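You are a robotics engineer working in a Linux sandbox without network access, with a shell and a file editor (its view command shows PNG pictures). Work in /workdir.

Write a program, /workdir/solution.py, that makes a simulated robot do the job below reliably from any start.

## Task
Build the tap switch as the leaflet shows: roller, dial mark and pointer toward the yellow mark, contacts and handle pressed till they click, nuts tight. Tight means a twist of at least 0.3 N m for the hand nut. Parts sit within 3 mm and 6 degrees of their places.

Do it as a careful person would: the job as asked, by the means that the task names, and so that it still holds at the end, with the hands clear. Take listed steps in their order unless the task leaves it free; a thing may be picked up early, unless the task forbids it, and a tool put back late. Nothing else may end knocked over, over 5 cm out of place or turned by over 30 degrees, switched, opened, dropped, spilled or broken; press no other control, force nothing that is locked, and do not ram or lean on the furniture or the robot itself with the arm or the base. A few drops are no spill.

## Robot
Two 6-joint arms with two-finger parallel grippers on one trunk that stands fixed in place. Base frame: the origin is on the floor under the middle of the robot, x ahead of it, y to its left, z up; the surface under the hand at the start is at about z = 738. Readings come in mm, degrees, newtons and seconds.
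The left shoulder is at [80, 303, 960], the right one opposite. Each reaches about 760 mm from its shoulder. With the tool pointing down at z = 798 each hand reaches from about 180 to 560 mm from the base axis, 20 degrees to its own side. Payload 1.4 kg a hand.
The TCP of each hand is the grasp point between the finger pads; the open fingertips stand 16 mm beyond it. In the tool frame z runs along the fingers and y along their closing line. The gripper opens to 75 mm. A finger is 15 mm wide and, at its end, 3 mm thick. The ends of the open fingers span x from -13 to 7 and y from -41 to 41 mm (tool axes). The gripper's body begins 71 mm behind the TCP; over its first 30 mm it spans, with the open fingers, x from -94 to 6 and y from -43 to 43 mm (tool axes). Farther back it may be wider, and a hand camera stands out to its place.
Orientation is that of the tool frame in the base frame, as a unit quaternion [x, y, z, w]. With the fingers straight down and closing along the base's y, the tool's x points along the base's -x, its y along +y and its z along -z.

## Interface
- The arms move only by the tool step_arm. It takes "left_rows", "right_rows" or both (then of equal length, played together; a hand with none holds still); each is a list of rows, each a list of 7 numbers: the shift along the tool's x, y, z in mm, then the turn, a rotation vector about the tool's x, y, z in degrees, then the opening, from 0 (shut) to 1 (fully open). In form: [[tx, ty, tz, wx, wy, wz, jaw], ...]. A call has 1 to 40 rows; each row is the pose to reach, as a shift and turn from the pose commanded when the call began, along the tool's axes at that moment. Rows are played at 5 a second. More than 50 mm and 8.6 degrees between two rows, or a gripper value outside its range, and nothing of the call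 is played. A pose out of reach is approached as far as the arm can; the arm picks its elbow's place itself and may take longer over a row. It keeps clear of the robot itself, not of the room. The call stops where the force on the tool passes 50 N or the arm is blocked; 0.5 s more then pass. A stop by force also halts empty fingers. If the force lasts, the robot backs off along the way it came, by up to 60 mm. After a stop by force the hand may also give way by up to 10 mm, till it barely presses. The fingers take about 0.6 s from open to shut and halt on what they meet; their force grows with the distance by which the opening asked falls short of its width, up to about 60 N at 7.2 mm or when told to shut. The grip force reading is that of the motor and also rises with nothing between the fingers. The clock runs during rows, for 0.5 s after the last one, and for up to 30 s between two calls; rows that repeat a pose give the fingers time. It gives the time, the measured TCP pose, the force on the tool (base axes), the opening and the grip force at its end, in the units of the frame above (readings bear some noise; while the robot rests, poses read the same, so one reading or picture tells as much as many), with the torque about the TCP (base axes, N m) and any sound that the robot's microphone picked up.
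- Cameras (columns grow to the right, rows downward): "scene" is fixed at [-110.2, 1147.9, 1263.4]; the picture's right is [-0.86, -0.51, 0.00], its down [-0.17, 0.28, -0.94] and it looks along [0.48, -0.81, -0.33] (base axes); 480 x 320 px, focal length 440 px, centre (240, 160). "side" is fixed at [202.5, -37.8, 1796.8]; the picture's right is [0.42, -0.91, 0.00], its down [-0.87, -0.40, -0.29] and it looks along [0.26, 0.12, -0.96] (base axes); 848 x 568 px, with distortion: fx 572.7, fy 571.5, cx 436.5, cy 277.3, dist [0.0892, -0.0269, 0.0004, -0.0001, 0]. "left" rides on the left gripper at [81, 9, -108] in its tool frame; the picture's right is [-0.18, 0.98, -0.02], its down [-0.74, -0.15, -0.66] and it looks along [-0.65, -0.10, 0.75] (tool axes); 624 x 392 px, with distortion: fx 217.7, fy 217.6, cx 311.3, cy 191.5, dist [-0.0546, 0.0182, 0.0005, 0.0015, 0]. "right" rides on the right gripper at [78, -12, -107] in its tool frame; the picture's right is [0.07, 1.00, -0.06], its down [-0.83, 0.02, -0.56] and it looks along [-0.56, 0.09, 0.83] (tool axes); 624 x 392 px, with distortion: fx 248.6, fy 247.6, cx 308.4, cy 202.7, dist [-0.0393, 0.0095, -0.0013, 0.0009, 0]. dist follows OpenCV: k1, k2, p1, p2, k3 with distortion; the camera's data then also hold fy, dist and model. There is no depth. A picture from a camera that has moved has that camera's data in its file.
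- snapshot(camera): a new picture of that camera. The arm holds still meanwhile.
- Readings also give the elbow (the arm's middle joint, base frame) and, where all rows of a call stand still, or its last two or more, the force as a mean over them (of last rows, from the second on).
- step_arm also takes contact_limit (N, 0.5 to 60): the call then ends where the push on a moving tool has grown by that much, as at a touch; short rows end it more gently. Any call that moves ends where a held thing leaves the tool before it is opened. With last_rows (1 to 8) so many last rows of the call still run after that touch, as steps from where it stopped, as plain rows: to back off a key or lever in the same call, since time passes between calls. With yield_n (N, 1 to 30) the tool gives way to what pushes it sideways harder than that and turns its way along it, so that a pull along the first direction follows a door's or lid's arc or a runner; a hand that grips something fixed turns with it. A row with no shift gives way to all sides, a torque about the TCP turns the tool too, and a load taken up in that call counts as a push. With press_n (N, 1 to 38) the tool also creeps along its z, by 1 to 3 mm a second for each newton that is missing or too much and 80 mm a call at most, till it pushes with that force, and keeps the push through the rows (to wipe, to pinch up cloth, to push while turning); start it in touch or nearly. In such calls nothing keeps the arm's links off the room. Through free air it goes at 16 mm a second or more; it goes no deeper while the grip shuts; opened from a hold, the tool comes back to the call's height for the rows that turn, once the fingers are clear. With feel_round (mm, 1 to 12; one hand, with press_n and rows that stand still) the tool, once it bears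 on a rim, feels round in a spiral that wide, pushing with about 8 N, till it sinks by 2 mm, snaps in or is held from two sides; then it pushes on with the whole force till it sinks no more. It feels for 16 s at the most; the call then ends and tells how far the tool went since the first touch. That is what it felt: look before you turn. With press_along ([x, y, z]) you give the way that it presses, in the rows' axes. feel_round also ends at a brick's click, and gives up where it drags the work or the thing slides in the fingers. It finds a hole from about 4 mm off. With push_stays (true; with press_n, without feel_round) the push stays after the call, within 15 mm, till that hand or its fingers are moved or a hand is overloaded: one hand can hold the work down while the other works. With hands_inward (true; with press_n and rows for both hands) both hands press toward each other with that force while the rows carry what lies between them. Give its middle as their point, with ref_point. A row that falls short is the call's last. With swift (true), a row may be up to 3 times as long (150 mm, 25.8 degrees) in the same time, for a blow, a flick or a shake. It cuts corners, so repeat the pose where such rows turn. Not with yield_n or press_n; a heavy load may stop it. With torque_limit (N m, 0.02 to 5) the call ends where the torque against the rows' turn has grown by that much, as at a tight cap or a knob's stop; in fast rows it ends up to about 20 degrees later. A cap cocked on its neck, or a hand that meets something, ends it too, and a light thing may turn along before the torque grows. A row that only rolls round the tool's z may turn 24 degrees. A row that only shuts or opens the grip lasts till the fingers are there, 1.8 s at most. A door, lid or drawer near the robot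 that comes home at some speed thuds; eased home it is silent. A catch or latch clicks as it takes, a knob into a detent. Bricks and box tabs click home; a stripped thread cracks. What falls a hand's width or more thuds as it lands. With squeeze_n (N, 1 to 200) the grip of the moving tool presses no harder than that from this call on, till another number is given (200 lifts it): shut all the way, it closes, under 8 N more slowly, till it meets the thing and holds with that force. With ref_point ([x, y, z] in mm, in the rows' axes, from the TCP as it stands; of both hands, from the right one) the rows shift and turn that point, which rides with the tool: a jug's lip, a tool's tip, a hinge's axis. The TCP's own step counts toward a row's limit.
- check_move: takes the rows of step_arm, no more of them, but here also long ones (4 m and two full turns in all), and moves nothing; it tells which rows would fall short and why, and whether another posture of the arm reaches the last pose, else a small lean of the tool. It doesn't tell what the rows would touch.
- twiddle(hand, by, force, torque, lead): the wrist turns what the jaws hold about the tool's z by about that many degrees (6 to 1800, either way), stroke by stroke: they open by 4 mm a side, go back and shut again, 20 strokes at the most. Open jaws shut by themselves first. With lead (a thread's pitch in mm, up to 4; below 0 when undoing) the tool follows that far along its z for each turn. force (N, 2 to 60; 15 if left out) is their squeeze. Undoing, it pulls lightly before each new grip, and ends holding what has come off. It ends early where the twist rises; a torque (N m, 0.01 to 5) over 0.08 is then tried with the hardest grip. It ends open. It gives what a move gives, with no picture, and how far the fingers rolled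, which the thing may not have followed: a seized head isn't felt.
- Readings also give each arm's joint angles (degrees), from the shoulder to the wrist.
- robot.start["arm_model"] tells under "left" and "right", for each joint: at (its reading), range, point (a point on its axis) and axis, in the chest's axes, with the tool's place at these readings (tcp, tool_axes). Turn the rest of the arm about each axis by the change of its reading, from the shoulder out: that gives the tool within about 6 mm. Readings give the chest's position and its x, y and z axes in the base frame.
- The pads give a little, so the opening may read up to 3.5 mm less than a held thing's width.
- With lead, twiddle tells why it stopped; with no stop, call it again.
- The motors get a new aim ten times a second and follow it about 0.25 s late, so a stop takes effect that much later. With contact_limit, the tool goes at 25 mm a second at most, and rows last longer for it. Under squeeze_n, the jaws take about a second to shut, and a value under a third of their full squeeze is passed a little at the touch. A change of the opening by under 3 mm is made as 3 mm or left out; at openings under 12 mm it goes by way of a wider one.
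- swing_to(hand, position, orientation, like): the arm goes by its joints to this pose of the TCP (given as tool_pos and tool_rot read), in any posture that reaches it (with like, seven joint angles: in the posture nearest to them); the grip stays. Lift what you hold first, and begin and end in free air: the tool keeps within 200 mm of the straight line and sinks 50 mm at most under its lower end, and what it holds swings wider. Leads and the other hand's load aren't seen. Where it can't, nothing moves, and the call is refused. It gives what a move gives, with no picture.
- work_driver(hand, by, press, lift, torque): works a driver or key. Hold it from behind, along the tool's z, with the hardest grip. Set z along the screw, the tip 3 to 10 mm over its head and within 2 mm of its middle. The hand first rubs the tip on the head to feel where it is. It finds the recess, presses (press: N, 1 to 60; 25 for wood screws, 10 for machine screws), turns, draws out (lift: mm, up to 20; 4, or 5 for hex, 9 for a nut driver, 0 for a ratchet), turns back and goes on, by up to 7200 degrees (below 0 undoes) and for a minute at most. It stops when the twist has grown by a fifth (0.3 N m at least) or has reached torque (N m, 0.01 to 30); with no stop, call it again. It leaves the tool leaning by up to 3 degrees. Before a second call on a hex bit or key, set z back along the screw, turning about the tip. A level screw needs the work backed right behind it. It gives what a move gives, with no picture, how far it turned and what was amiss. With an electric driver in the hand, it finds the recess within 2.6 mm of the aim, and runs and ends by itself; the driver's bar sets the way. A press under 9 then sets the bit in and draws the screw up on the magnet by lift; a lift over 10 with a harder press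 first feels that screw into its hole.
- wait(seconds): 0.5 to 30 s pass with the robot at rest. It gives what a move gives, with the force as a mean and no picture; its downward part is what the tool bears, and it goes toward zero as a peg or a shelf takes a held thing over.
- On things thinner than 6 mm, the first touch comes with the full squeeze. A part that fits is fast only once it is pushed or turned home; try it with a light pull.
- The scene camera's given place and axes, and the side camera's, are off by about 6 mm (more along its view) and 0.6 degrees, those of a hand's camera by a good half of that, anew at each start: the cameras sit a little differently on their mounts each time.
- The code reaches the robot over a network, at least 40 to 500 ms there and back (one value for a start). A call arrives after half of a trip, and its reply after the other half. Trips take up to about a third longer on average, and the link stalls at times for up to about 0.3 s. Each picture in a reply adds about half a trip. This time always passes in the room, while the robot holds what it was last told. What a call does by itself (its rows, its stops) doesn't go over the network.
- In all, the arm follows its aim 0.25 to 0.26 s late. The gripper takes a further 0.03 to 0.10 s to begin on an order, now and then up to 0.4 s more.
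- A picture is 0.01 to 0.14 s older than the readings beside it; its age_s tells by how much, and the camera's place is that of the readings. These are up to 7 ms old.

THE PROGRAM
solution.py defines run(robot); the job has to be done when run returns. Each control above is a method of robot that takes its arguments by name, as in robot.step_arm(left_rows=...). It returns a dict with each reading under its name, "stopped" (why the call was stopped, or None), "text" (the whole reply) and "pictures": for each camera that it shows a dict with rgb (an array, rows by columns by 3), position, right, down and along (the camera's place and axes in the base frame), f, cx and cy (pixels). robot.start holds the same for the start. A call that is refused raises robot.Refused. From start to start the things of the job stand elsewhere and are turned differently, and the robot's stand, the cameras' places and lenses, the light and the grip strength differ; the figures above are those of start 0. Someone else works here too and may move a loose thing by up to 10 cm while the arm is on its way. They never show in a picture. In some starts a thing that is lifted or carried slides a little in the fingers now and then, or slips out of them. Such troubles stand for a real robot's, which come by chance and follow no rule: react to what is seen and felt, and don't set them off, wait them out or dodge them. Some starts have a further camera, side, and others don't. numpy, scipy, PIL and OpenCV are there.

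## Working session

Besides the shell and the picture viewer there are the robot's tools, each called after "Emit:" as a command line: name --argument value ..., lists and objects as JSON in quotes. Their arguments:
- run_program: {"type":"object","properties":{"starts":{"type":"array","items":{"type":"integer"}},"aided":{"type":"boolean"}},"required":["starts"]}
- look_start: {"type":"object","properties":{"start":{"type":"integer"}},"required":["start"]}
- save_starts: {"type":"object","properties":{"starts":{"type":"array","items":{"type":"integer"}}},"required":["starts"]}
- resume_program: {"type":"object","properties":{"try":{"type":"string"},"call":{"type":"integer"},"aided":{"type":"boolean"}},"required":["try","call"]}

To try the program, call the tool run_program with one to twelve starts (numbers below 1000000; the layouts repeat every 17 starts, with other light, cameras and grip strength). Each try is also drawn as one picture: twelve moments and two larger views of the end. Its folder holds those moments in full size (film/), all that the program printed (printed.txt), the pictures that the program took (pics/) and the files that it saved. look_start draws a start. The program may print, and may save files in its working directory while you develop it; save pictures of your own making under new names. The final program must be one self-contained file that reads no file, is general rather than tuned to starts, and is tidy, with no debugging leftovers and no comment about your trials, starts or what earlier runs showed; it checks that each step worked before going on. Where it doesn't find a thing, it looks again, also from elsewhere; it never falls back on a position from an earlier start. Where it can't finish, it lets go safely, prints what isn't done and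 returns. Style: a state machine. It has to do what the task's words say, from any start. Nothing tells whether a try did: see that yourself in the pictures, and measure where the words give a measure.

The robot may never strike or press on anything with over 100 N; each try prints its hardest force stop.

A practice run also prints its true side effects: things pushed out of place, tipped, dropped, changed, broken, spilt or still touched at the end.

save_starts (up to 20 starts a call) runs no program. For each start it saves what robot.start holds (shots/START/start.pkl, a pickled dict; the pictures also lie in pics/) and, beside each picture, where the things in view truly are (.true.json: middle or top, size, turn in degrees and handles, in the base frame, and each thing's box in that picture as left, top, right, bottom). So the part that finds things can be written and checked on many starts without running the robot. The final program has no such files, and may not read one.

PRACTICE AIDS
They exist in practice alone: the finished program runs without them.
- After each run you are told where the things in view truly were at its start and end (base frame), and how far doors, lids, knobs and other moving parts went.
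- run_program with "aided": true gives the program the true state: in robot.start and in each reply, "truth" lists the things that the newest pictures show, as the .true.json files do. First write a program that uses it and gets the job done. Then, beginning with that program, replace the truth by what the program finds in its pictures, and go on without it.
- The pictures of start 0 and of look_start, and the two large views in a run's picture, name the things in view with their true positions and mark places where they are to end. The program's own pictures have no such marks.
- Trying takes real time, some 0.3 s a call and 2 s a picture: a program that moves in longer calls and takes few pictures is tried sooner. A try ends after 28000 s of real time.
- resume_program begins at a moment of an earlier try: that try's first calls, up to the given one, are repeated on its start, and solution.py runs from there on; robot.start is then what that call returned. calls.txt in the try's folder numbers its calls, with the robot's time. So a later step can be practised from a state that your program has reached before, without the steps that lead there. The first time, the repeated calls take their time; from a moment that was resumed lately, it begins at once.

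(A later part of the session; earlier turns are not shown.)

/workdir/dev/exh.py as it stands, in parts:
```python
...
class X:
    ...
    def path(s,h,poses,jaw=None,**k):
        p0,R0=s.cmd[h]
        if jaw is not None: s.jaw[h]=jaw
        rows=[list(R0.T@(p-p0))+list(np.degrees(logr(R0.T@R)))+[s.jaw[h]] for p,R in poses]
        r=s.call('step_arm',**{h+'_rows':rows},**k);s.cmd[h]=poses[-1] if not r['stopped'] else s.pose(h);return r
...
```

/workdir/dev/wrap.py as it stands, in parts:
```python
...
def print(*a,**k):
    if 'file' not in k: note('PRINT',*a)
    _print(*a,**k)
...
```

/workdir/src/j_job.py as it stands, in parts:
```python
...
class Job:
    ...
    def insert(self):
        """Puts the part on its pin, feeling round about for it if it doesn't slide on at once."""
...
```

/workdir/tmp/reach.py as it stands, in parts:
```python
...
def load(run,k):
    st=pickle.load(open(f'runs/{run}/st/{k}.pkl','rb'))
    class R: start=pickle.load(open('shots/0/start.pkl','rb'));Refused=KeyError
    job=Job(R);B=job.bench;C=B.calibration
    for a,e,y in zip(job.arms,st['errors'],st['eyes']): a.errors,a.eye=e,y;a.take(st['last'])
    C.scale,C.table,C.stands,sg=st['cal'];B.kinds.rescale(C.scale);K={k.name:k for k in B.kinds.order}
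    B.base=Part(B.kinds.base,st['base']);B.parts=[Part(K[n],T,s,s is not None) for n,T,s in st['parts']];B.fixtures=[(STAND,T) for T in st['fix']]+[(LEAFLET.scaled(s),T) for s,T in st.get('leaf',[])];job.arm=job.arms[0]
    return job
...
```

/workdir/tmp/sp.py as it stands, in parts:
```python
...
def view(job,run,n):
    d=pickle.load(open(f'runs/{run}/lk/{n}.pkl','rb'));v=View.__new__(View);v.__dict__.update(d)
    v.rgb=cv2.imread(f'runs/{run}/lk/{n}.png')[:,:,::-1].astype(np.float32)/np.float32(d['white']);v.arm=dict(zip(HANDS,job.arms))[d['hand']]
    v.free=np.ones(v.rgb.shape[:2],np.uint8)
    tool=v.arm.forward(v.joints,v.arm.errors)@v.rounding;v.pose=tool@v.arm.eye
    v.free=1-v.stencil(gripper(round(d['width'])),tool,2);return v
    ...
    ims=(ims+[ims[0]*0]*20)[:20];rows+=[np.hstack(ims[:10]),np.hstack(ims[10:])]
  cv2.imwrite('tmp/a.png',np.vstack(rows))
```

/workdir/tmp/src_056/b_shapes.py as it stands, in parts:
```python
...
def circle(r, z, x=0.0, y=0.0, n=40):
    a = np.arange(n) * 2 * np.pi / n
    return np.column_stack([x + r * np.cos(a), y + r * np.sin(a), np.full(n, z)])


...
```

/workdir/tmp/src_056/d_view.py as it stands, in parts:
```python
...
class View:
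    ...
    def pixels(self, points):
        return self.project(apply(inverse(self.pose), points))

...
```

Emit:
run_program --starts '[268,114,270,271,272,273,274,275,276,277]'

```text
start 268: the program ran to its end; ended at 1497 s after 687 calls; force stops 0; side effects: none; picture: runs/058_start268/film.png
truly, at the start (base frame, mm): tap switch base middle [522.0, 26.0, 785.0], turned -93.0 degrees; rotor middle [323.0, 88.0, 773.0], turned 167.0 degrees; spacer middle [298.0, 5.0, 763.0], turned 46.0 degrees; spacer middle [509.0, 249.0, 763.0], turned -28.0 degrees; dial plate middle [587.0, -213.0, 760.0], turned -92.0 degrees; fixed contact middle [495.0, -332.0, 749.0], turned -12.0 degrees; fixed contact middle [472.0, -125.0, 749.0], turned -5.0 degrees; fixed contact middle [616.0, 95.0, 749.0], turned 87.0 degrees; fixed contact middle [326.0, 173.0, 749.0], turned -88.0 degrees; fixed contact middle [418.0, -349.0, 749.0], turned 5.0 degrees; fixed contact middle [538.0, 414.0, 749.0], turned 113.0 degrees; hand nut middle [436.0, 239.0, 751.0], turned -85.0 degrees; hand nut middle [630.0, 303.0, 751.0], turned 109.0 degrees; pointer handle middle [624.0, 169.0, 753.0], turned 94.0 degrees
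truly, at the end (base frame, mm): tap switch base middle [324.0, 1.0, 785.0], turned 5.0 degrees; rotor middle [325.0, -11.0, 798.0], turned 4.0 degrees; spacer middle [255.0, -4.0, 788.0], turned 50.0 degrees; spacer middle [393.0, 6.0, 788.0], turned 118.0 degrees; dial plate middle [324.0, 1.0, 812.0], turned 4.0 degrees; fixed contact middle [291.0, -2.0, 778.0], turned 5.0 degrees; fixed contact middle [310.0, -30.0, 778.0], turned -26.0 degrees; fixed contact middle [357.0, 3.0, 778.0], turned -16.0 degrees; fixed contact middle [305.0, 28.0, 778.0], turned 45.0 degrees; fixed contact middle [343.0, -27.0, 778.0], turned -37.0 degrees; fixed contact middle [338.0, 31.0, 778.0], turned -101.0 degrees; hand nut middle [256.0, -5.0, 824.0], turned -36.0 degrees; hand nut middle [393.0, 6.0, 824.0], turned 139.0 degrees; pointer handle middle [324.0, 3.0, 830.0], turned 4.0 degrees
SET_DOWN: the dial plate doesn't sit right in the fingers

start 114: the program ran to its end; ended at 976 s after 438 calls; force stops 0; side effects: none; picture: runs/058_start114/film.png
truly, at the start (base frame, mm): tap switch base middle [547.0, -1.0, 796.0], turned -115.0 degrees; rotor middle [447.0, -216.0, 783.0], turned 177.0 degrees; spacer middle [279.0, 177.0, 771.0], turned -1.0 degrees; spacer middle [565.0, 257.0, 771.0], turned -18.0 degrees; dial plate middle [614.0, -222.0, 766.0], turned -89.0 degrees; fixed contact middle [322.0, 354.0, 755.0], turned 28.0 degrees; fixed contact middle [555.0, 369.0, 755.0], turned -150.0 degrees; fixed contact middle [363.0, -293.0, 755.0], turned 83.0 degrees; fixed contact middle [385.0, 19.0, 755.0], turned -117.0 degrees; fixed contact middle [320.0, 23.0, 755.0], turned 74.0 degrees; fixed contact middle [396.0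, 124.0, 755.0], turned -49.0 degrees; hand nut middle [548.0, 216.0, 757.0], turned 62.0 degrees; hand nut middle [517.0, -160.0, 757.0], turned 138.0 degrees; pointer handle middle [531.0, -406.0, 760.0], turned 50.0 degrees
truly, at the end (base frame, mm): tap switch base middle [322.0, -1.0, 796.0], turned 177.0 degrees; rotor middle [447.0, -216.0, 783.0], turned 177.0 degrees; spacer middle [279.0, 177.0, 771.0], turned -1.0 degrees; spacer middle [565.0, 257.0, 771.0], turned -18.0 degrees; dial plate middle [614.0, -222.0, 766.0], turned -89.0 degrees; fixed contact middle [302.0, -33.0, 789.0], turned 64.0 degrees; fixed contact middle [343.0, 31.0, 789.0], turned 60.0 degrees; fixed contact middle [339.0, -35.0, 789.0], turned -43.0 degrees; fixed contact middle [183.0, -91.0, 760.0], turned -53.0 degrees; fixed contact middle [305.0, 32.0, 789.0], turned 58.0 degrees; fixed contact middle [284.0, 0.0, 789.0], turned 27.0 degrees; hand nut middle [548.0, 216.0, 757.0], turned 62.0 degrees; hand nut middle [365.0, -187.0, 757.0], turned -56.0 degrees; pointer handle middle [531.0, -406.0, 760.0], turned 50.0 degrees
Not done: 1 x contact not fitted.
Not done: 1 x rotor not fitted.
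Not done: 2 x spacer not fitted.
Not done: 1 x dial plate not fitted.
Not done: 2 x hand nut not fitted.
Not done: 1 x handle not fitted.

start 270: the program ran to its end; ended at 1477 s after 683 calls; force stops 0; side effects: none; picture: runs/058_start270/film.png
truly, at the start (base frame, mm): tap switch base middle [567.0, -27.0, 790.0], turned 51.0 degrees; rotor middle [451.0, 252.0, 778.0], turned -140.0 degrees; spacer middle [360.0, 90.0, 767.0], turned -174.0 degrees; spacer middle [459.0, -308.0, 767.0], turned 111.0 degrees; dial plate middle [632.0, -251.0, 763.0], turned -87.0 degrees; fixed contact middle [513.0, 177.0, 752.0], turned -87.0 degrees; fixed contact middle [353.0, 44.0, 752.0], turned 142.0 degrees; fixed contact middle [539.0, -257.0, 752.0], turned -59.0 degrees; fixed contact middle [581.0, 223.0, 752.0], turned 107.0 degrees; fixed contact middle [398.0, 197.0, 752.0], turned -43.0 degrees; fixed contact middle [732.0, 330.0, 752.0], turned -143.0 degrees; hand nut middle [555.0, 265.0, 754.0], turned -175.0 degrees; hand nut middle [641.0, 254.0, 754.0], turned 106.0 degrees; pointer handle middle [440.0, -186.0, 757.0], turned 23.0 degrees
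truly, at the end (base frame, mm): tap switch base middle [338.0, -5.0, 790.0], turned -10.0 degrees; rotor middle [336.0, -17.0, 804.0], turned -9.0 degrees; spacer middle [267.0, 7.0, 793.0], turned -172.0 degrees; spacer middle [408.0, -17.0, 793.0], turned -65.0 degrees; dial plate middle [338.0, -6.0, 818.0], turned -10.0 degrees; fixed contact middle [316.0, -31.0, 783.0], turned 157.0 degrees; fixed contact middle [326.0, 28.0, 783.0], turned 63.0 degrees; fixed contact middle [360.0, 22.0, 783.0], turned 90.0 degrees; fixed contact middle [350.0, -37.0, 783.0], turned -66.0 degrees; fixed contact middle [304.0, 1.0, 783.0], turned 22.0 degrees; fixed contact middle [372.0, -10.0, 783.0], turned 120.0 degrees; hand nut middle [267.0, 8.0, 830.0], turned 153.0 degrees; hand nut middle [408.0, -17.0, 830.0], turned 25.0 degrees; pointer handle middle [338.0, -3.0, 836.0], turned -9.0 degrees

start 271: the program ran to its end; ended at 1663 s after 739 calls; force stops 0; side effects: none; picture: runs/058_start271/film.png
truly, at the start (base frame, mm): tap switch base middle [521.0, -30.0, 788.0], turned -91.0 degrees; rotor middle [603.0, 156.0, 775.0], turned 177.0 degrees; spacer middle [656.0, -65.0, 763.0], turned -163.0 degrees; spacer middle [382.0, 43.0, 763.0], turned -94.0 degrees; dial plate middle [592.0, -314.0, 758.0], turned -108.0 degrees; fixed contact middle [402.0, 119.0, 747.0], turned -177.0 degrees; fixed contact middle [480.0, 275.0, 747.0], turned -125.0 degrees; fixed contact middle [551.0, 111.0, 747.0], turned 57.0 degrees; fixed contact middle [542.0, 335.0, 747.0], turned -139.0 degrees; fixed contact middle [685.0, 20.0, 747.0], turned 135.0 degrees; fixed contact middle [542.0, 247.0, 747.0], turned 15.0 degrees; hand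 nut middle [419.0, 0.0, 749.0], turned -26.0 degrees; hand nut middle [508.0, -222.0, 749.0], turned -90.0 degrees; pointer handle middle [460.0, -191.0, 752.0], turned -7.0 degrees
truly, at the end (base frame, mm): tap switch base middle [325.0, -1.0, 788.0], turned -11.0 degrees; rotor middle [323.0, -14.0, 804.0], turned -10.0 degrees; spacer middle [402.0, -16.0, 791.0], turned -45.0 degrees; spacer middle [249.0, 14.0, 791.0], turned -75.0 degrees; dial plate middle [326.0, -2.0, 819.0], turned -11.0 degrees; fixed contact middle [313.0, 35.0, 781.0], turned 95.0 degrees; fixed contact middle [288.0, 6.0, 781.0], turned 66.0 degrees; fixed contact middle [300.0, -29.0, 781.0], turned 67.0 degrees; fixed contact middle [350.0, 28.0, 781.0], turned 67.0 degrees; fixed contact middle [363.0, -8.0, 781.0], turned 100.0 degrees; fixed contact middle [338.0, -37.0, 781.0], turned 12.0 degrees; hand nut middle [249.0, 14.0, 832.0], turned 75.0 degrees; hand nut middle [402.0, -16.0, 832.0], turned 68.0 degrees; pointer handle middle [326.0, 1.0, 839.0], turned -11.0 degrees

start 272: the program ran to its end; ended at 1553 s after 643 calls; force stops 0; side effects: none; picture: runs/058_start272/film.png
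truly, at the start (base frame, mm): tap switch base middle [348.0, 56.0, 788.0], turned -5.0 degrees; rotor middle [444.0, 317.0, 774.0], turned 35.0 degrees; spacer middle [474.0, 206.0, 762.0], turned 33.0 degrees; spacer middle [651.0, 394.0, 762.0], turned -96.0 degrees; dial plate middle [620.0, -209.0, 757.0], turned -87.0 degrees; fixed contact middle [512.0, 30.0, 746.0], turned -24.0 degrees; fixed contact middle [593.0, 98.0, 746.0], turned 93.0 degrees; fixed contact middle [496.0, 265.0, 746.0], turned 99.0 degrees; fixed contact middle [761.0, -179.0, 746.0], turned 177.0 degrees; fixed contact middle [378.0, 303.0, 746.0], turned -84.0 degrees; fixed contact middle [445.0, 252.0, 746.0], turned 118.0 degrees; hand nut middle [316.0, -211.0, 748.0], turned -130.0 degrees; hand nut middle [478.0, 472.0, 748.0], turned 45.0 degrees; pointer handle middle [410.0, -286.0, 751.0], turned -3.0 degrees
truly, at the end (base frame, mm): tap switch base middle [315.0, -3.0, 788.0], turned 27.0 degrees; rotor middle [321.0, -15.0, 803.0], turned 26.0 degrees; spacer middle [244.0, -38.0, 791.0], turned 16.0 degrees; spacer middle [386.0, 32.0, 791.0], turned -51.0 degrees; dial plate middle [315.0, -2.0, 819.0], turned 27.0 degrees; fixed contact middle [313.0, -41.0, 780.0], turned -60.0 degrees; fixed contact middle [280.0, -20.0, 780.0], turned 15.0 degrees; fixed contact middle [349.0, 15.0, 780.0], turned -157.0 degrees; fixed contact middle [347.0, -24.0, 780.0], turned 25.0 degrees; fixed contact middle [317.0, 36.0, 780.0], turned 68.0 degrees; fixed contact middle [283.0, 18.0, 780.0], turned 8.0 degrees; hand nut middle [244.0, -38.0, 833.0], turned 111.0 degrees; hand nut middle [386.0, 33.0, 833.0], turned 127.0 degrees; pointer handle middle [314.0, -1.0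, 839.0], turned 26.0 degrees

start 273: the program ran to its end; ended at 1704 s after 748 calls; force stops 0; side effects: none; picture: runs/058_start273/film.png
truly, at the start (base frame, mm): tap switch base middle [540.0, -12.0, 793.0], turned -91.0 degrees; rotor middle [528.0, 187.0, 780.0], turned 167.0 degrees; spacer middle [382.0, 35.0, 769.0], turned -157.0 degrees; spacer middle [605.0, 271.0, 769.0], turned 79.0 degrees; dial plate middle [652.0, -269.0, 766.0], turned -84.0 degrees; fixed contact middle [613.0, 102.0, 755.0], turned 141.0 degrees; fixed contact middle [317.0, 227.0, 755.0], turned 0.0 degrees; fixed contact middle [431.0, 171.0, 755.0], turned -30.0 degrees; fixed contact middle [693.0, 97.0, 755.0], turned 146.0 degrees; fixed contact middle [547.0, 125.0, 755.0], turned -4.0 degrees; fixed contact middle [484.0, 240.0, 755.0], turned 3.0 degrees; hand nut middle [553.0, -248.0, 757.0], turned 156.0 degrees; hand nut middle [422.0, -99.0, 757.0], turned 15.0 degrees; pointer handle middle [381.0, -22.0, 760.0], turned -166.0 degrees
truly, at the end (base frame, mm): tap switch base middle [326.0, 4.0, 793.0], turned -6.0 degrees; rotor middle [324.0, -9.0, 807.0], turned -5.0 degrees; spacer middle [254.0, 11.0, 795.0], turned 47.0 degrees; spacer middle [397.0, -4.0, 795.0], turned -72.0 degrees; dial plate middle [325.0, 3.0, 821.0], turned -6.0 degrees; fixed contact middle [340.0, -28.0, 786.0], turned 79.0 degrees; fixed contact middle [305.0, -24.0, 786.0], turned 99.0 degrees; fixed contact middle [291.0, 8.0, 786.0], turned 7.0 degrees; fixed contact middle [361.0, 0.0, 786.0], turned 111.0 degrees; fixed contact middle [312.0, 36.0, 786.0], turned 61.0 degrees; fixed contact middle [346.0, 32.0, 786.0], turned -115.0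 degrees; hand nut middle [397.0, -4.0, 833.0], turned 133.0 degrees; hand nut middle [255.0, 12.0, 833.0], turned 128.0 degrees; pointer handle middle [326.0, 6.0, 839.0], turned -6.0 degrees
SET_DOWN: the right hand lost its hold

start 274: the program ran to its end; ended at 1318 s after 662 calls; force stops 0; side effects: none; picture: runs/058_start274/film.png
truly, at the start (base frame, mm): tap switch base middle [539.0, -63.0, 781.0], turned -109.0 degrees; rotor middle [412.0, 217.0, 768.0], turned 58.0 degrees; spacer middle [405.0, 97.0, 757.0], turned 156.0 degrees; spacer middle [528.0, 157.0, 757.0], turned -156.0 degrees; dial plate middle [590.0, -295.0, 752.0], turned -91.0 degrees; fixed contact middle [414.0, 12.0, 741.0], turned 16.0 degrees; fixed contact middle [610.0, 87.0, 741.0], turned -142.0 degrees; fixed contact middle [451.0, 260.0, 741.0], turned 106.0 degrees; fixed contact middle [523.0, 280.0, 741.0], turned -122.0 degrees; fixed contact middle [565.0, 216.0, 741.0], turned 92.0 degrees; fixed contact middle [462.0, 374.0, 741.0], turned 152.0 degrees; hand nut middle [395.0, 279.0, 744.0], turned -36.0 degrees; hand nut middle [378.0, -65.0, 744.0], turned 3.0 degrees; pointer handle middle [410.0, -292.0, 747.0], turned 130.0 degrees
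truly, at the end (base frame, mm): tap switch base middle [344.0, 4.0, 781.0], turned 153.0 degrees; rotor middle [350.0, 16.0, 796.0], turned 153.0 degrees; spacer middle [278.0, 39.0, 784.0], turned -151.0 degrees; spacer middle [411.0, -30.0, 784.0], turned -172.0 degrees; dial plate middle [345.0, 5.0, 810.0], turned 153.0 degrees; fixed contact middle [342.0, 41.0, 774.0], turned -149.0 degrees; fixed contact middle [377.0, -12.0, 774.0], turned -118.0 degrees; fixed contact middle [312.0, 21.0, 774.0], turned 59.0 degrees; fixed contact middle [346.0, -32.0, 774.0], turned 66.0 degrees; fixed contact middle [375.0, 24.0, 774.0], turned 64.0 degrees; fixed contact middle [314.0, -16.0, 774.0], turned -81.0 degrees; hand nut middle [278.0, 38.0, 823.0], turned 40.0 degrees; hand nut middle [411.0, -30.0, 823.0], turned -109.0 degrees; pointer handle middle [344.0, 3.0, 830.0], turned 154.0 degrees

start 275: the program ran to its end; ended at 1461 s after 703 calls; force stops 0; side effects: none; picture: runs/058_start275/film.png
truly, at the start (base frame, mm): tap switch base middle [576.0, 246.0, 776.0], turned -92.0 degrees; rotor middle [482.0, 408.0, 764.0], turned 97.0 degrees; spacer middle [614.0, 382.0, 752.0], turned -177.0 degrees; spacer middle [499.0, -73.0, 752.0], turned 135.0 degrees; dial plate middle [687.0, -111.0, 749.0], turned -87.0 degrees; fixed contact middle [568.0, -187.0, 738.0], turned 70.0 degrees; fixed contact middle [469.0, 359.0, 738.0], turned 55.0 degrees; fixed contact middle [655.0, 420.0, 738.0], turned -37.0 degrees; fixed contact middle [610.0, -66.0, 738.0], turned 10.0 degrees; fixed contact middle [531.0, 397.0, 738.0], turned -85.0 degrees; fixed contact middle [504.0, -200.0, 738.0], turned -55.0 degrees;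 hand nut middle [520.0, 443.0, 740.0], turned 66.0 degrees; hand nut middle [395.0, 407.0, 740.0], turned 166.0 degrees; pointer handle middle [380.0, 72.0, 743.0], turned 56.0 degrees
truly, at the end (base frame, mm): tap switch base middle [322.0, 2.0, 776.0], turned -141.0 degrees; rotor middle [314.0, 12.0, 790.0], turned -139.0 degrees; spacer middle [378.0, 48.0, 779.0], turned 26.0 degrees; spacer middle [266.0, -43.0, 779.0], turned -180.0 degrees; dial plate middle [323.0, 3.0, 804.0], turned -141.0 degrees; fixed contact middle [295.0, -20.0, 769.0], turned 22.0 degrees; fixed contact middle [290.0, 15.0, 769.0], turned -110.0 degrees; fixed contact middle [355.0, -10.0, 769.0], turned -46.0 degrees; fixed contact middle [349.0, 24.0, 769.0], turned -120.0 degrees; fixed contact middle [317.0, 37.0, 769.0], turned 10.0 degrees; fixed contact middle [327.0, -32.0, 769.0], turned 160.0 degrees; hand nut middle [378.0, 47.0, 816.0], turned -63.0 degrees; hand nut middle [266.0, -43.0, 816.0], turned -113.0 degrees; pointer handle middle [324.0, 1.0, 822.0], turned -140.0 degrees
INSERT: the right hand lost its hold

start 276: the program ran to its end; ended at 1336 s after 619 calls; force stops 0; side effects: none; picture: runs/058_start276/film.png
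truly, at the start (base frame, mm): tap switch base middle [394.0, 123.0, 788.0], turned -177.0 degrees; rotor middle [347.0, -30.0, 775.0], turned 84.0 degrees; spacer middle [331.0, 308.0, 764.0], turned 76.0 degrees; spacer middle [512.0, 289.0, 764.0], turned -120.0 degrees; dial plate middle [675.0, -143.0, 760.0], turned -84.0 degrees; fixed contact middle [439.0, 278.0, 749.0], turned 173.0 degrees; fixed contact middle [581.0, 174.0, 749.0], turned -136.0 degrees; fixed contact middle [635.0, 142.0, 749.0], turned 3.0 degrees; fixed contact middle [386.0, 470.0, 749.0], turned 163.0 degrees; fixed contact middle [510.0, -135.0, 749.0], turned 110.0 degrees; fixed contact middle [553.0, 373.0, 749.0], turned 52.0 degrees; hand nut middle [497.0, 363.0, 751.0], turned 36.0 degrees; hand nut middle [682.0, 497.0, 751.0], turned 148.0 degrees; pointer handle middle [565.0, 86.0, 754.0], turned 68.0 degrees
truly, at the end (base frame, mm): tap switch base middle [324.0, 8.0, 788.0], turned -120.0 degrees; rotor middle [313.0, 14.0, 802.0], turned -118.0 degrees; spacer middle [362.0, 72.0, 791.0], turned -100.0 degrees; spacer middle [287.0, -56.0, 791.0], turned 16.0 degrees; dial plate middle [325.0, 8.0, 817.0], turned -120.0 degrees; fixed contact middle [342.0, 39.0, 781.0], turned -65.0 degrees; fixed contact middle [306.0, 39.0, 781.0], turned 28.0 degrees; fixed contact middle [360.0, 8.0, 781.0], turned 50.0 degrees; fixed contact middle [306.0, -24.0, 781.0], turned 75.0 degrees; fixed contact middle [288.0, 7.0, 781.0], turned 12.0 degrees; hand nut middle [361.0, 72.0, 830.0], turned -147.0 degrees; hand nut middle [288.0, -57.0, 830.0], turned 45.0 degrees; pointer handle middle [326.0, 7.0, 836.0], turned -120.0 degrees
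SET_DOWN: the left hand lost its hold

start 277: the program ran to its end; ended at 1550 s after 671 calls; force stops 0; side effects: none; picture: runs/058_start277/film.png
truly, at the start (base frame, mm): tap switch base middle [582.0, 60.0, 788.0], turned -68.0 degrees; rotor middle [649.0, 255.0, 775.0], turned 162.0 degrees; spacer middle [395.0, -193.0, 764.0], turned -131.0 degrees; spacer middle [445.0, 84.0, 764.0], turned 36.0 degrees; dial plate middle [660.0, -230.0, 760.0], turned -80.0 degrees; fixed contact middle [538.0, -139.0, 749.0], turned 138.0 degrees; fixed contact middle [685.0, 161.0, 749.0], turned -80.0 degrees; fixed contact middle [511.0, 259.0, 749.0], turned 3.0 degrees; fixed contact middle [458.0, 189.0, 749.0], turned -128.0 degrees; fixed contact middle [450.0, -116.0, 749.0], turned -9.0 degrees; fixed contact middle [409.0, 368.0, 749.0], turned -88.0 degrees; hand nut middle [419.0, 258.0, 751.0], turned 161.0 degrees; hand nut middle [550.0, -242.0, 751.0], turned -89.0 degrees; pointer handle middle [412.0, -35.0, 754.0], turned 153.0 degrees
truly, at the end (base frame, mm): tap switch base middle [331.0, -2.0, 788.0], turned -165.0 degrees; rotor middle [328.0, 10.0, 802.0], turned -165.0 degrees; spacer middle [402.0, 16.0, 790.0], turned 75.0 degrees; spacer middle [261.0, -21.0, 790.0], turned -75.0 degrees; dial plate middle [331.0, -2.0, 816.0], turned -165.0 degrees; fixed contact middle [322.0, -36.0, 781.0], turned 56.0 degrees; fixed contact middle [365.0, 7.0, 781.0], turned -42.0 degrees; fixed contact middle [307.0, 23.0, 781.0], turned 63.0 degrees; fixed contact middle [297.0, -11.0, 781.0], turned 34.0 degrees; fixed contact middle [356.0, -27.0, 781.0], turned 89.0 degrees; fixed contact middle [341.0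, 32.0, 781.0], turned -135.0 degrees; hand nut middle [261.0, -21.0, 829.0], turned -72.0 degrees; hand nut middle [401.0, 16.0, 829.0], turned 91.0 degrees; pointer handle middle [332.0, -4.0, 835.0], turned -165.0 degrees
```

```bash
cd /workdir && cat > tmp/f114.py <<'E'
import sys,json;sys.path.insert(0,'tmp')
from reach import *
run=sys.argv[1];p=np.array(eval(sys.argv[2]),float);ims=[]
fs=sorted(glob.glob(f'runs/{run}/pics/*.png'));print(len(fs),' '.join(f.split('/')[-1][:5] for f in fs[-135:]))
sel=fs[int(sys.argv[3]):][:16]
for f in sel:
    im=cv2.imread(f)[::-1,::-1];im=cv2.resize(im,(390,245),interpolation=cv2.INTER_AREA);cv2.putText(im,f.split('/')[-1][:-4],(5,235),0,.6,(0,0,255),2);ims.append(im)
ims+=[ims[0]*0]*(-len(ims)%4)
cv2.imwrite('tmp/a.png',np.vstack([np.hstack(ims[i:i+4]) for i in range(0,len(ims),4)]))
E
python3 tmp/f114.py 058_start114 "(183,-91,760)" 0; awk '{printf "%s", ($4=="snapshot")?"S"$1" ":($4=="swing_to"?"w":".")}' runs/058_start114/calls.txt | tail -c 900
```

```text
112 000_l 000_r 000_s 000_s 009_l 012_l 014_l 017_l 019_l 022_l 024_l 029_r 032_r 035_r 037_r 040_r 042_r 045_r 047_r 051_r 053_r 056_r 060_l 064_l 066_l 069_l 072_l 078_l 082_l 087_r 092_r 097_r 100_r 105_r 109_r 113_l 169_l 171_l 173_l 176_l 179_r 182_r 184_r 186_r 189_r 242_r 244_r 246_r 248_r 252_l 254_l 256_l 258_l 261_l 265_l 278_r 280_r 282_r 286_l 290_l 294_l 296_l 301_l 313_l 317_l 321_l 323_l 328_l 332_l 334_l 338_l 349_l 353_l 357_l 360_l 364_l 368_l 370_l 374_l 385_l 388_r 396_r 401_r 405_r 407_r 413_r 418_r 420_r 424_r 433_r 436_r 443_r 445_r 447_r 449_r 451_r 453_r 456_r 458_r 460_r 462_r 465_l 467_l 469_l 471_l 473_l 475_l 479_r 481_r 483_r 485_r 487_r
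w.w...S7 .S9 .S11 .S13 .S15 .S17 .S19 ...S23 .S25 .S27 .S29 .S31 .S33 .S35 .S37 .S39 .S41 .S43 ..S46 .S48 .S50 .S52 .S54 ....S59 ...S63 ..S66 ...S70 ....S75 .S77 ...S81 ...S85 ..S88 ..................................................S139 .S141 .S143 .S145 ..S148 .S150 .S152 .S154 .S156 .................................................S206 .S208 .S210 .S212 ..S215 .S217 .S219 .S221 .S223 ...S227 ...........S239 .S241 .S243 ..S246 ...S250 ...S254 .S256 ...S260 ..........S271 ...S275 ...S279 .S281 ...S285 ...S289 .S291 ...S295 .........S305 ...S309 ...S313 .S315 ...S319 ...S323 .S325 ...S329 .........S339 ..S342 ......S349 ....S354 ...S358 .S360 ....S365 ....S370 .S372 ...S376 ........S385 .S387 ......S394 .S396 .S398 .S400 .S402 .S404 .S406 .S408 .S410 .S412 ..S415 .S417 .S419 .S421 .S423 .S425 ..S428 .S430 .S432 .S434 .S436 ..
```

```bash
cd /workdir && python3 tmp/f114.py 058_start114 "(183,-91,760)" -31
```

```text
112 000_l 000_r 000_s 000_s 009_l 012_l 014_l 017_l 019_l 022_l 024_l 029_r 032_r 035_r 037_r 040_r 042_r 045_r 047_r 051_r 053_r 056_r 060_l 064_l 066_l 069_l 072_l 078_l 082_l 087_r 092_r 097_r 100_r 105_r 109_r 113_l 169_l 171_l 173_l 176_l 179_r 182_r 184_r 186_r 189_r 242_r 244_r 246_r 248_r 252_l 254_l 256_l 258_l 261_l 265_l 278_r 280_r 282_r 286_l 290_l 294_l 296_l 301_l 313_l 317_l 321_l 323_l 328_l 332_l 334_l 338_l 349_l 353_l 357_l 360_l 364_l 368_l 370_l 374_l 385_l 388_r 396_r 401_r 405_r 407_r 413_r 418_r 420_r 424_r 433_r 436_r 443_r 445_r 447_r 449_r 451_r 453_r 456_r 458_r 460_r 462_r 465_l 467_l 469_l 471_l 473_l 475_l 479_r 481_r 483_r 485_r 487_r
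```

View /workdir/tmp/a.png

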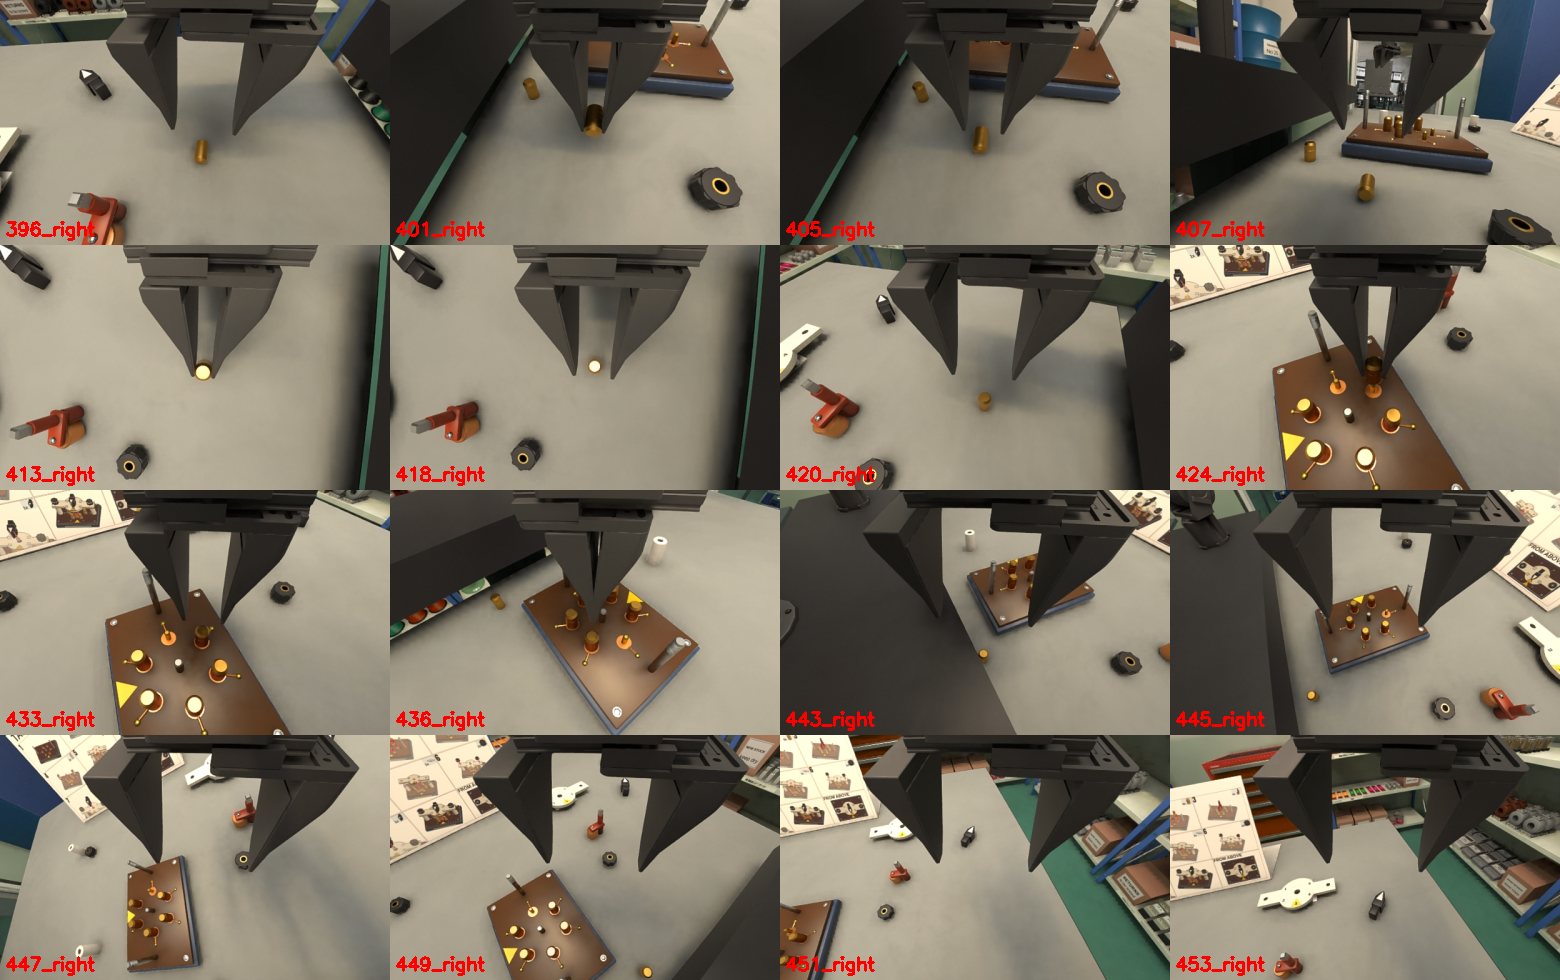

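```bash
cd /workdir && cat src/g_scene.py && cat tmp/cov.py && python3 - <<'E'
import cv2,numpy as np
ims=[]
for n in '100_r 105_r 109_r 179_r 242_r 248_r 278_r 280_r 282_r 385_l 388_r 396_r'.split():
    import glob
    f=glob.glob(f'runs/058_start114/pics/{n}*.png')[0];im=cv2.resize(cv2.imread(f)[::-1,::-1],(390,245),interpolation=cv2.INTER_AREA);cv2.putText(im,n,(5,235),0,.6,(0,0,255),2);ims.append(im)
cv2.imwrite('tmp/a.png',np.vstack([np.hstack(ims[i:i+4]) for i in range(0,len(ims),4)]))
E
```

```text
# ---------------------------------------------------------------- the scene

TRUNK = flat(rectangle(60, 186, -600, 600), 868)


class Calibration:
    """Finds the arms' errors, the parts' scale and the table's height from sightings of the base."""

    def __init__(self, arms):
        self.arms, self.sightings = arms, []
        self.scale, self.table = 1.0, 738.0
        self.stands = []  # x, y and turn of the base, for each place that it has stood at

    @property
    def base(self):
        x, y, turn = self.stands[-1]
        return shift(x, y, self.table + BASE_HEIGHT * self.scale) @ rot("z", turn)

    def add(self, view, found):
        seen = inverse(view.pose) @ found.pose
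        seen[:3, 3] /= self.scale
        weight = np.linalg.cholesky(inverse(4 * found.doubt + spread(0.5, 0.5, 0.5, 0.15, 0.15, 0.15))).T
        self.sightings.append((view.arm, view.joints, view.rounding, seen, weight, len(self.stands) - 1))

    def solve(self):
        groups = [[np.array(column) for column in zip(*[s[1:] for s in self.sightings if s[0] is arm])]
                  for arm in self.arms]

        def misfit(x):
            errors, (scale, table), stands = x[:36].reshape(2, -1), x[36:38], x[38:].reshape(-1, 3)
            bases = shift(stands[:, 0], stands[:, 1], table + BASE_HEIGHT * scale / 100) @ rot("z", stands[:, 2])
            parts = [((errors - ERROR_MEAN) / ERROR_SPREAD).ravel(), [(scale - 100) / 5, (table - 738) / 8]]
            parts.append((stands - self.stands).ravel() / 200)
            for arm, own, group in zip(self.arms, errors, groups):
                if group:
                    joints, rounding, seen, weight, stand = group
                    seen = seen.copy()
                    seen[:, :3, 3] *= scale / 100
                    off = difference(arm.forward(joints, own) @ rounding @ arm.eye @ seen, bases[stand])
                    off = np.einsum("nij,nj->ni", weight, off)
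                    parts.append((off / (1 + (length(off)[:, None] / 5) ** 2) ** 0.25).ravel())
            return np.concatenate(parts)

        start = np.r_[self.arms[0].errors, self.arms[1].errors, 100 * self.scale, self.table, np.ravel(self.stands)]
        x = least_squares(misfit, start, ftol=1e-5, max_nfev=30).x
        self.arms[0].errors, self.arms[1].errors = x[:36].reshape(2, -1)
        self.scale, self.table, self.stands = x[36] / 100, x[37], list(x[38:].reshape(-1, 3))


class Relief:
    """The heights of the table and of the things (shape, pose) on it, in cells of 2 mm."""
    HEADROOM = 8.0
    CELL, CORNER, SIZE = 2.0, np.array([60, -700]), np.array([440, 700])

    def __init__(self, table, things):
        self.table, self.maps = table, {0: np.full(self.SIZE, table, np.float32)}
        pieces = [apply(T, solid.corners) for shape, T in things for solid in shape.solids]
        for corners in sorted(pieces + [TRUNK], key=lambda corners: corners[:, 2].max()):
            outline = cv2.convexHull(self.cells(corners)[:, ::-1].copy())
            cv2.fillConvexPoly(self.maps[0], outline, corners[:, 2].max() + self.HEADROOM)

    def cells(self, points):
        return np.clip(np.round((points[..., :2] - self.CORNER) / self.CELL), 0, self.SIZE - 1).astype(np.int32)

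    def gap(self, points, margin):
        """How far the points of each set stay above everything within the margin around them."""
        if margin not in self.maps:
            disc = cv2.getStructuringElement(cv2.MORPH_ELLIPSE, (2 * round(margin / self.CELL) + 1,) * 2)
            self.maps[margin] = cv2.dilate(self.maps[0], disc)
        cells = self.cells(points)
        return (points[..., 2] - self.maps[margin][cells[..., 0], cells[..., 1]]).min(-1)

    def clear(self, points, margin):
        """Whether each set of points keeps the margin from all things; it may graze the table."""
        return self.gap(points, margin) > -3.5

    def room(self, points):
        """How far each point is from the nearest thing, seen from above."""
        distances = cv2.distanceTransform(np.uint8(self.maps[0] < self.table + 1), cv2.DIST_L2, 5) * self.CELL
        cells = self.cells(points)
        return distances[cells[..., 0], cells[..., 1]]
import sys,time;sys.path.insert(0,'tmp')
from reach import *
cv2.setNumThreads(1)
mode,N=sys.argv[1],int(sys.argv[2]);rng=np.random.default_rng(1)
job=load('049_start240',561);B=job.bench;K=B.kinds
bad=0;t0=time.time();tm=0;nn=0
for i in range(N):
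    kind=[K.contact,K.contact,K.contact,K.rotor,K.spacer,K.plate,K.nut,K.handle][i%8]
    B.base.pose=shift(325+rng.normal()*10,rng.normal()*10,B.base.pose[2,3])@rot('z',rng.uniform(0,360))
    B.parts=[Part(k,B.base.pose@s,s,True) for k in K.order[:K.order.index(kind)] for s in k.seats]
    B.parts+=[Part(kind,B.base.pose@s,s,True) for s in kind.seats[1:]]
    rest=kind.rests[-1] if kind is K.plate else kind.rests[0 if kind is K.contact else rng.integers(len(kind.rests))]
    R=Relief(B.table,B.things()+B.fixtures);half=K.base.shape.corners.max(0)[:2]
    def dist(T): return length(np.maximum(abs(apply(inverse(B.base.pose)@T,kind.skin)[:,:2])-half,0)).min()
    while True:
        O=rot('z',rng.uniform(0,360))@shift(*-point(rest,kind.shape.middle)[:2])@rest
        if mode=='base':
            a=rng.uniform(0,6.283);d=np.array([np.cos(a),np.sin(a)])
            if rng.random()<.5: O=rot('z',heading(B.base.pose[:2,0])+90*rng.integers(4))@shift(*-point(rest,kind.shape.middle)[:2])@rest
            for r in np.arange(60,260,1.):
                T=shift(*(B.base.pose[:2,3]+r*d),B.table)@O
                if dist(T)>0.5: break
        elif mode=='near': T=shift(rng.uniform(205,270),rng.uniform(-450,450),B.table)@O
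        else: T=shift(rng.uniform(270,700),rng.uniform(-520,520),B.table)@O
        sk=apply(T,kind.skin)
        if sk[:,0].min()>192 and (mode=='base' or R.clear(sk,2)): break
    p=Part(kind,T);B.parts.append(p);m=Move(np.inf);t=time.time()
    for lim in ELBOW_LIMITS:
        if m.cost>LAST_RESORT:
            for a in job.arms: a.elbow_limit=lim
            m=cheapest([m,plan_part(B,job.arms,[p],B.base.pose)])
    tm=max(tm,time.time()-t);nn+=isinstance(m,Nudge) and m.cost<np.inf
    if m.cost==np.inf:
        bad+=1;print(i,kind.name,point(T,kind.shape.middle)[:2].round(),round(T[2,2]),end=' | ',flush=True)
print('\n',mode,'bad',bad,'of',N,'nudges',nn,'time',round(time.time()-t0),'max',round(tm,1))
```

View /workdir/tmp/a.png

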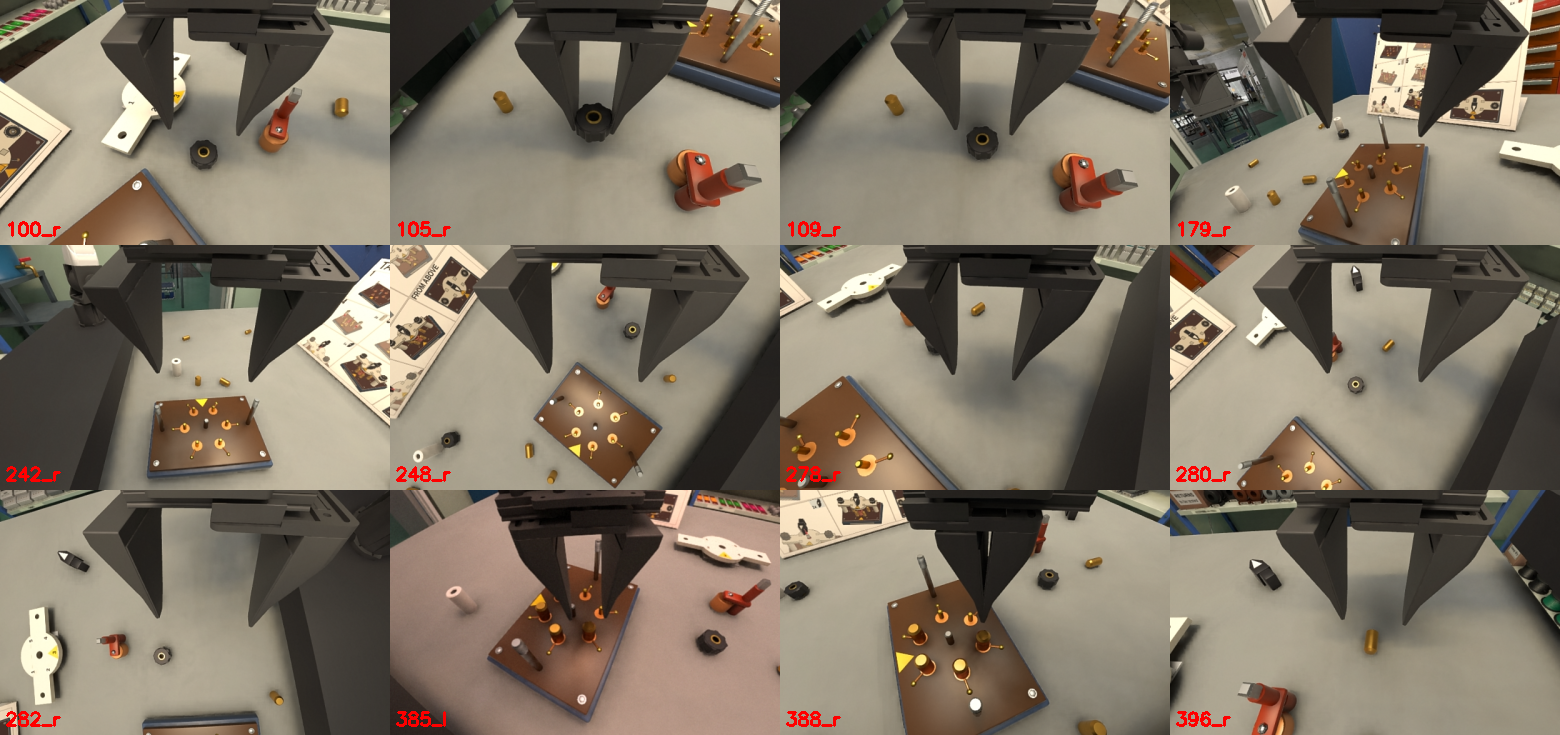

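```bash
cd /workdir && cat > tmp/tr.py <<'E'
import sys;sys.path.insert(0,'tmp')
from sp import *
run='055_start250';job=load(run,455);c=[]
for f in glob.glob(f'runs/{run}/lk/*.pkl'):
    d=pickle.load(open(f,'rb'));P=d['pose']
    if d['k']>60: c.append((d['k'],P[:3,3],P[:3,2]))
low=sorted([x for x in c if x[1][0]<330 and x[2][0]<.3],key=lambda x:x[1][2])[:4]
top=sorted([x for x in c if x[1][2]>930],key=lambda x:abs(x[1][0]-170)+abs(x[1][1])/10)[:2]
ims=[]
for k,p,a in low+top:
    print(k,p,a);v=view(job,run,k);im=np.clip(np.sqrt(v.rgb)*210,0,255).astype(np.uint8)[:,:,::-1].copy()
    for (x,z),col in ((186,868),(0,255,0)),((186,800),(0,0,255)),((160,800),(255,0,0)),((186,job.bench.table),(0,255,255)):
        for q in v.pixels(np.array([(x,y,z) for y in range(-450,451,25)],float)):
            if abs(q).max()<2000: cv2.circle(im,tuple(int(t) for t in q),1,col,-1)
    ims.append(im[::-1,::-1])
cv2.imwrite('tmp/a.png',np.vstack([np.hstack(ims[i:i+2]) for i in range(0,6,2)]))
E
python3 tmp/tr.py; grep -ho "would meet[^;]*" runs/0[345]*/texts.txt | sort | uniq -c; cat src/c_kinematics.py
```

```text
659 [306.2 133.7 800.2] [ 0.2  1.  -0.2]
663 [313.5 141.2 821.9] [ 0.2  1.  -0.2]
311 [ 326.  -286.2  837.9] [-0.3  0.9 -0.2]
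305 [ 311.7 -230.4  894. ] [-0.2  0.5 -0.8]
770 [164.7   5.7 983.4] [ 0.6 -0.  -0.8]
436 [175.8 -28.7 995.4] [ 0.5  0.2 -0.8]
      6 would meet the other arm
      6 would meet the robot's body


# ---------------------------------------------------------------- kinematics

DOWN = rot("y", 180)
PINCH = np.array([0.0, 0.0, 11.0])  # where the pads hold, in the tool's frame
JOINT_AXES = "zyyyzx"
LINKS = [shift(20) @ rot("y", -90), shift(264), shift(245, 0, 60), shift(74), shift(),
         shift(166.3, 0, -44) @ rot("y", 90)]
JOINT_LOW = np.array([-145.0, -88, 18, -88, -88, -118])
JOINT_HIGH = np.array([145.0, 118, 175, 88, 88, 118])
ELBOW_LIMITS = 42, 30, 22  # tried in turn: the straighter the elbow, the less reliable the readings
STIFFNESS = np.array([80.0, 80, 80, 40, 10, 10]) * 1000 * np.pi / 180  # N mm per degree


def chain(root, joints):
    """The frames of the six joints and of the tool."""
    frames = [root + np.zeros(np.shape(joints)[:-1] + (4, 4))]
    for i, (axis, link) in enumerate(zip(JOINT_AXES, LINKS)):
        frames.append(frames[-1] @ rot(axis, np.asarray(joints)[..., i]) @ link)
    return frames


def pushing(root, joints, force):
    """The commands with which the soft joints, at each row of angles, make the fingers exert a force (N)."""
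    frames = np.array(chain(root, joints))
    axes = np.array([frame[:, :3, "xyz".index(axis)] for frame, axis in zip(frames, JOINT_AXES)])
    torques = (np.cross(axes, point(frames[-1], PINCH) - frames[:6, :, :3, 3]) * force).sum(-1)
    return joints + torques.T / STIFFNESS


def solve_joints(root, T):
    """Joint angles for tool poses; for a pose that is too far the elbow comes out straight."""
    T = inverse(root) @ T
    wrist = point(T, (-44, 0, -166.3))
    azimuth = heading(wrist)
    local = rot("z", -azimuth) @ T
    z = local[..., :3, 2]
    yaw, pitch = np.degrees(np.arcsin(np.clip(z[..., 1], -1, 1))), np.arctan2(-z[..., 2], z[..., 0])
    roll = heading((rot("z", -yaw) @ rot("y", -np.degrees(pitch)) @ local)[..., 1:3, 1])
    out, up = length(wrist[..., :2]) - 20 - 74 * np.cos(pitch), wrist[..., 2] + 74 * np.sin(pitch)
    upper, fore, crank = 264, np.hypot(245, 60), np.arctan2(60, 245)
    bend = np.arccos(np.clip((out ** 2 + up ** 2 - upper ** 2 - fore ** 2) / (2 * upper * fore), -1, 1))
    shoulder = np.arctan2(out, up) - np.arctan2(fore * np.sin(bend), upper + fore * np.cos(bend))
    elbow = bend + crank
    return np.stack([azimuth, *np.degrees([shoulder, elbow, pitch + np.pi / 2 - shoulder - elbow]), yaw, roll], -1)
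```

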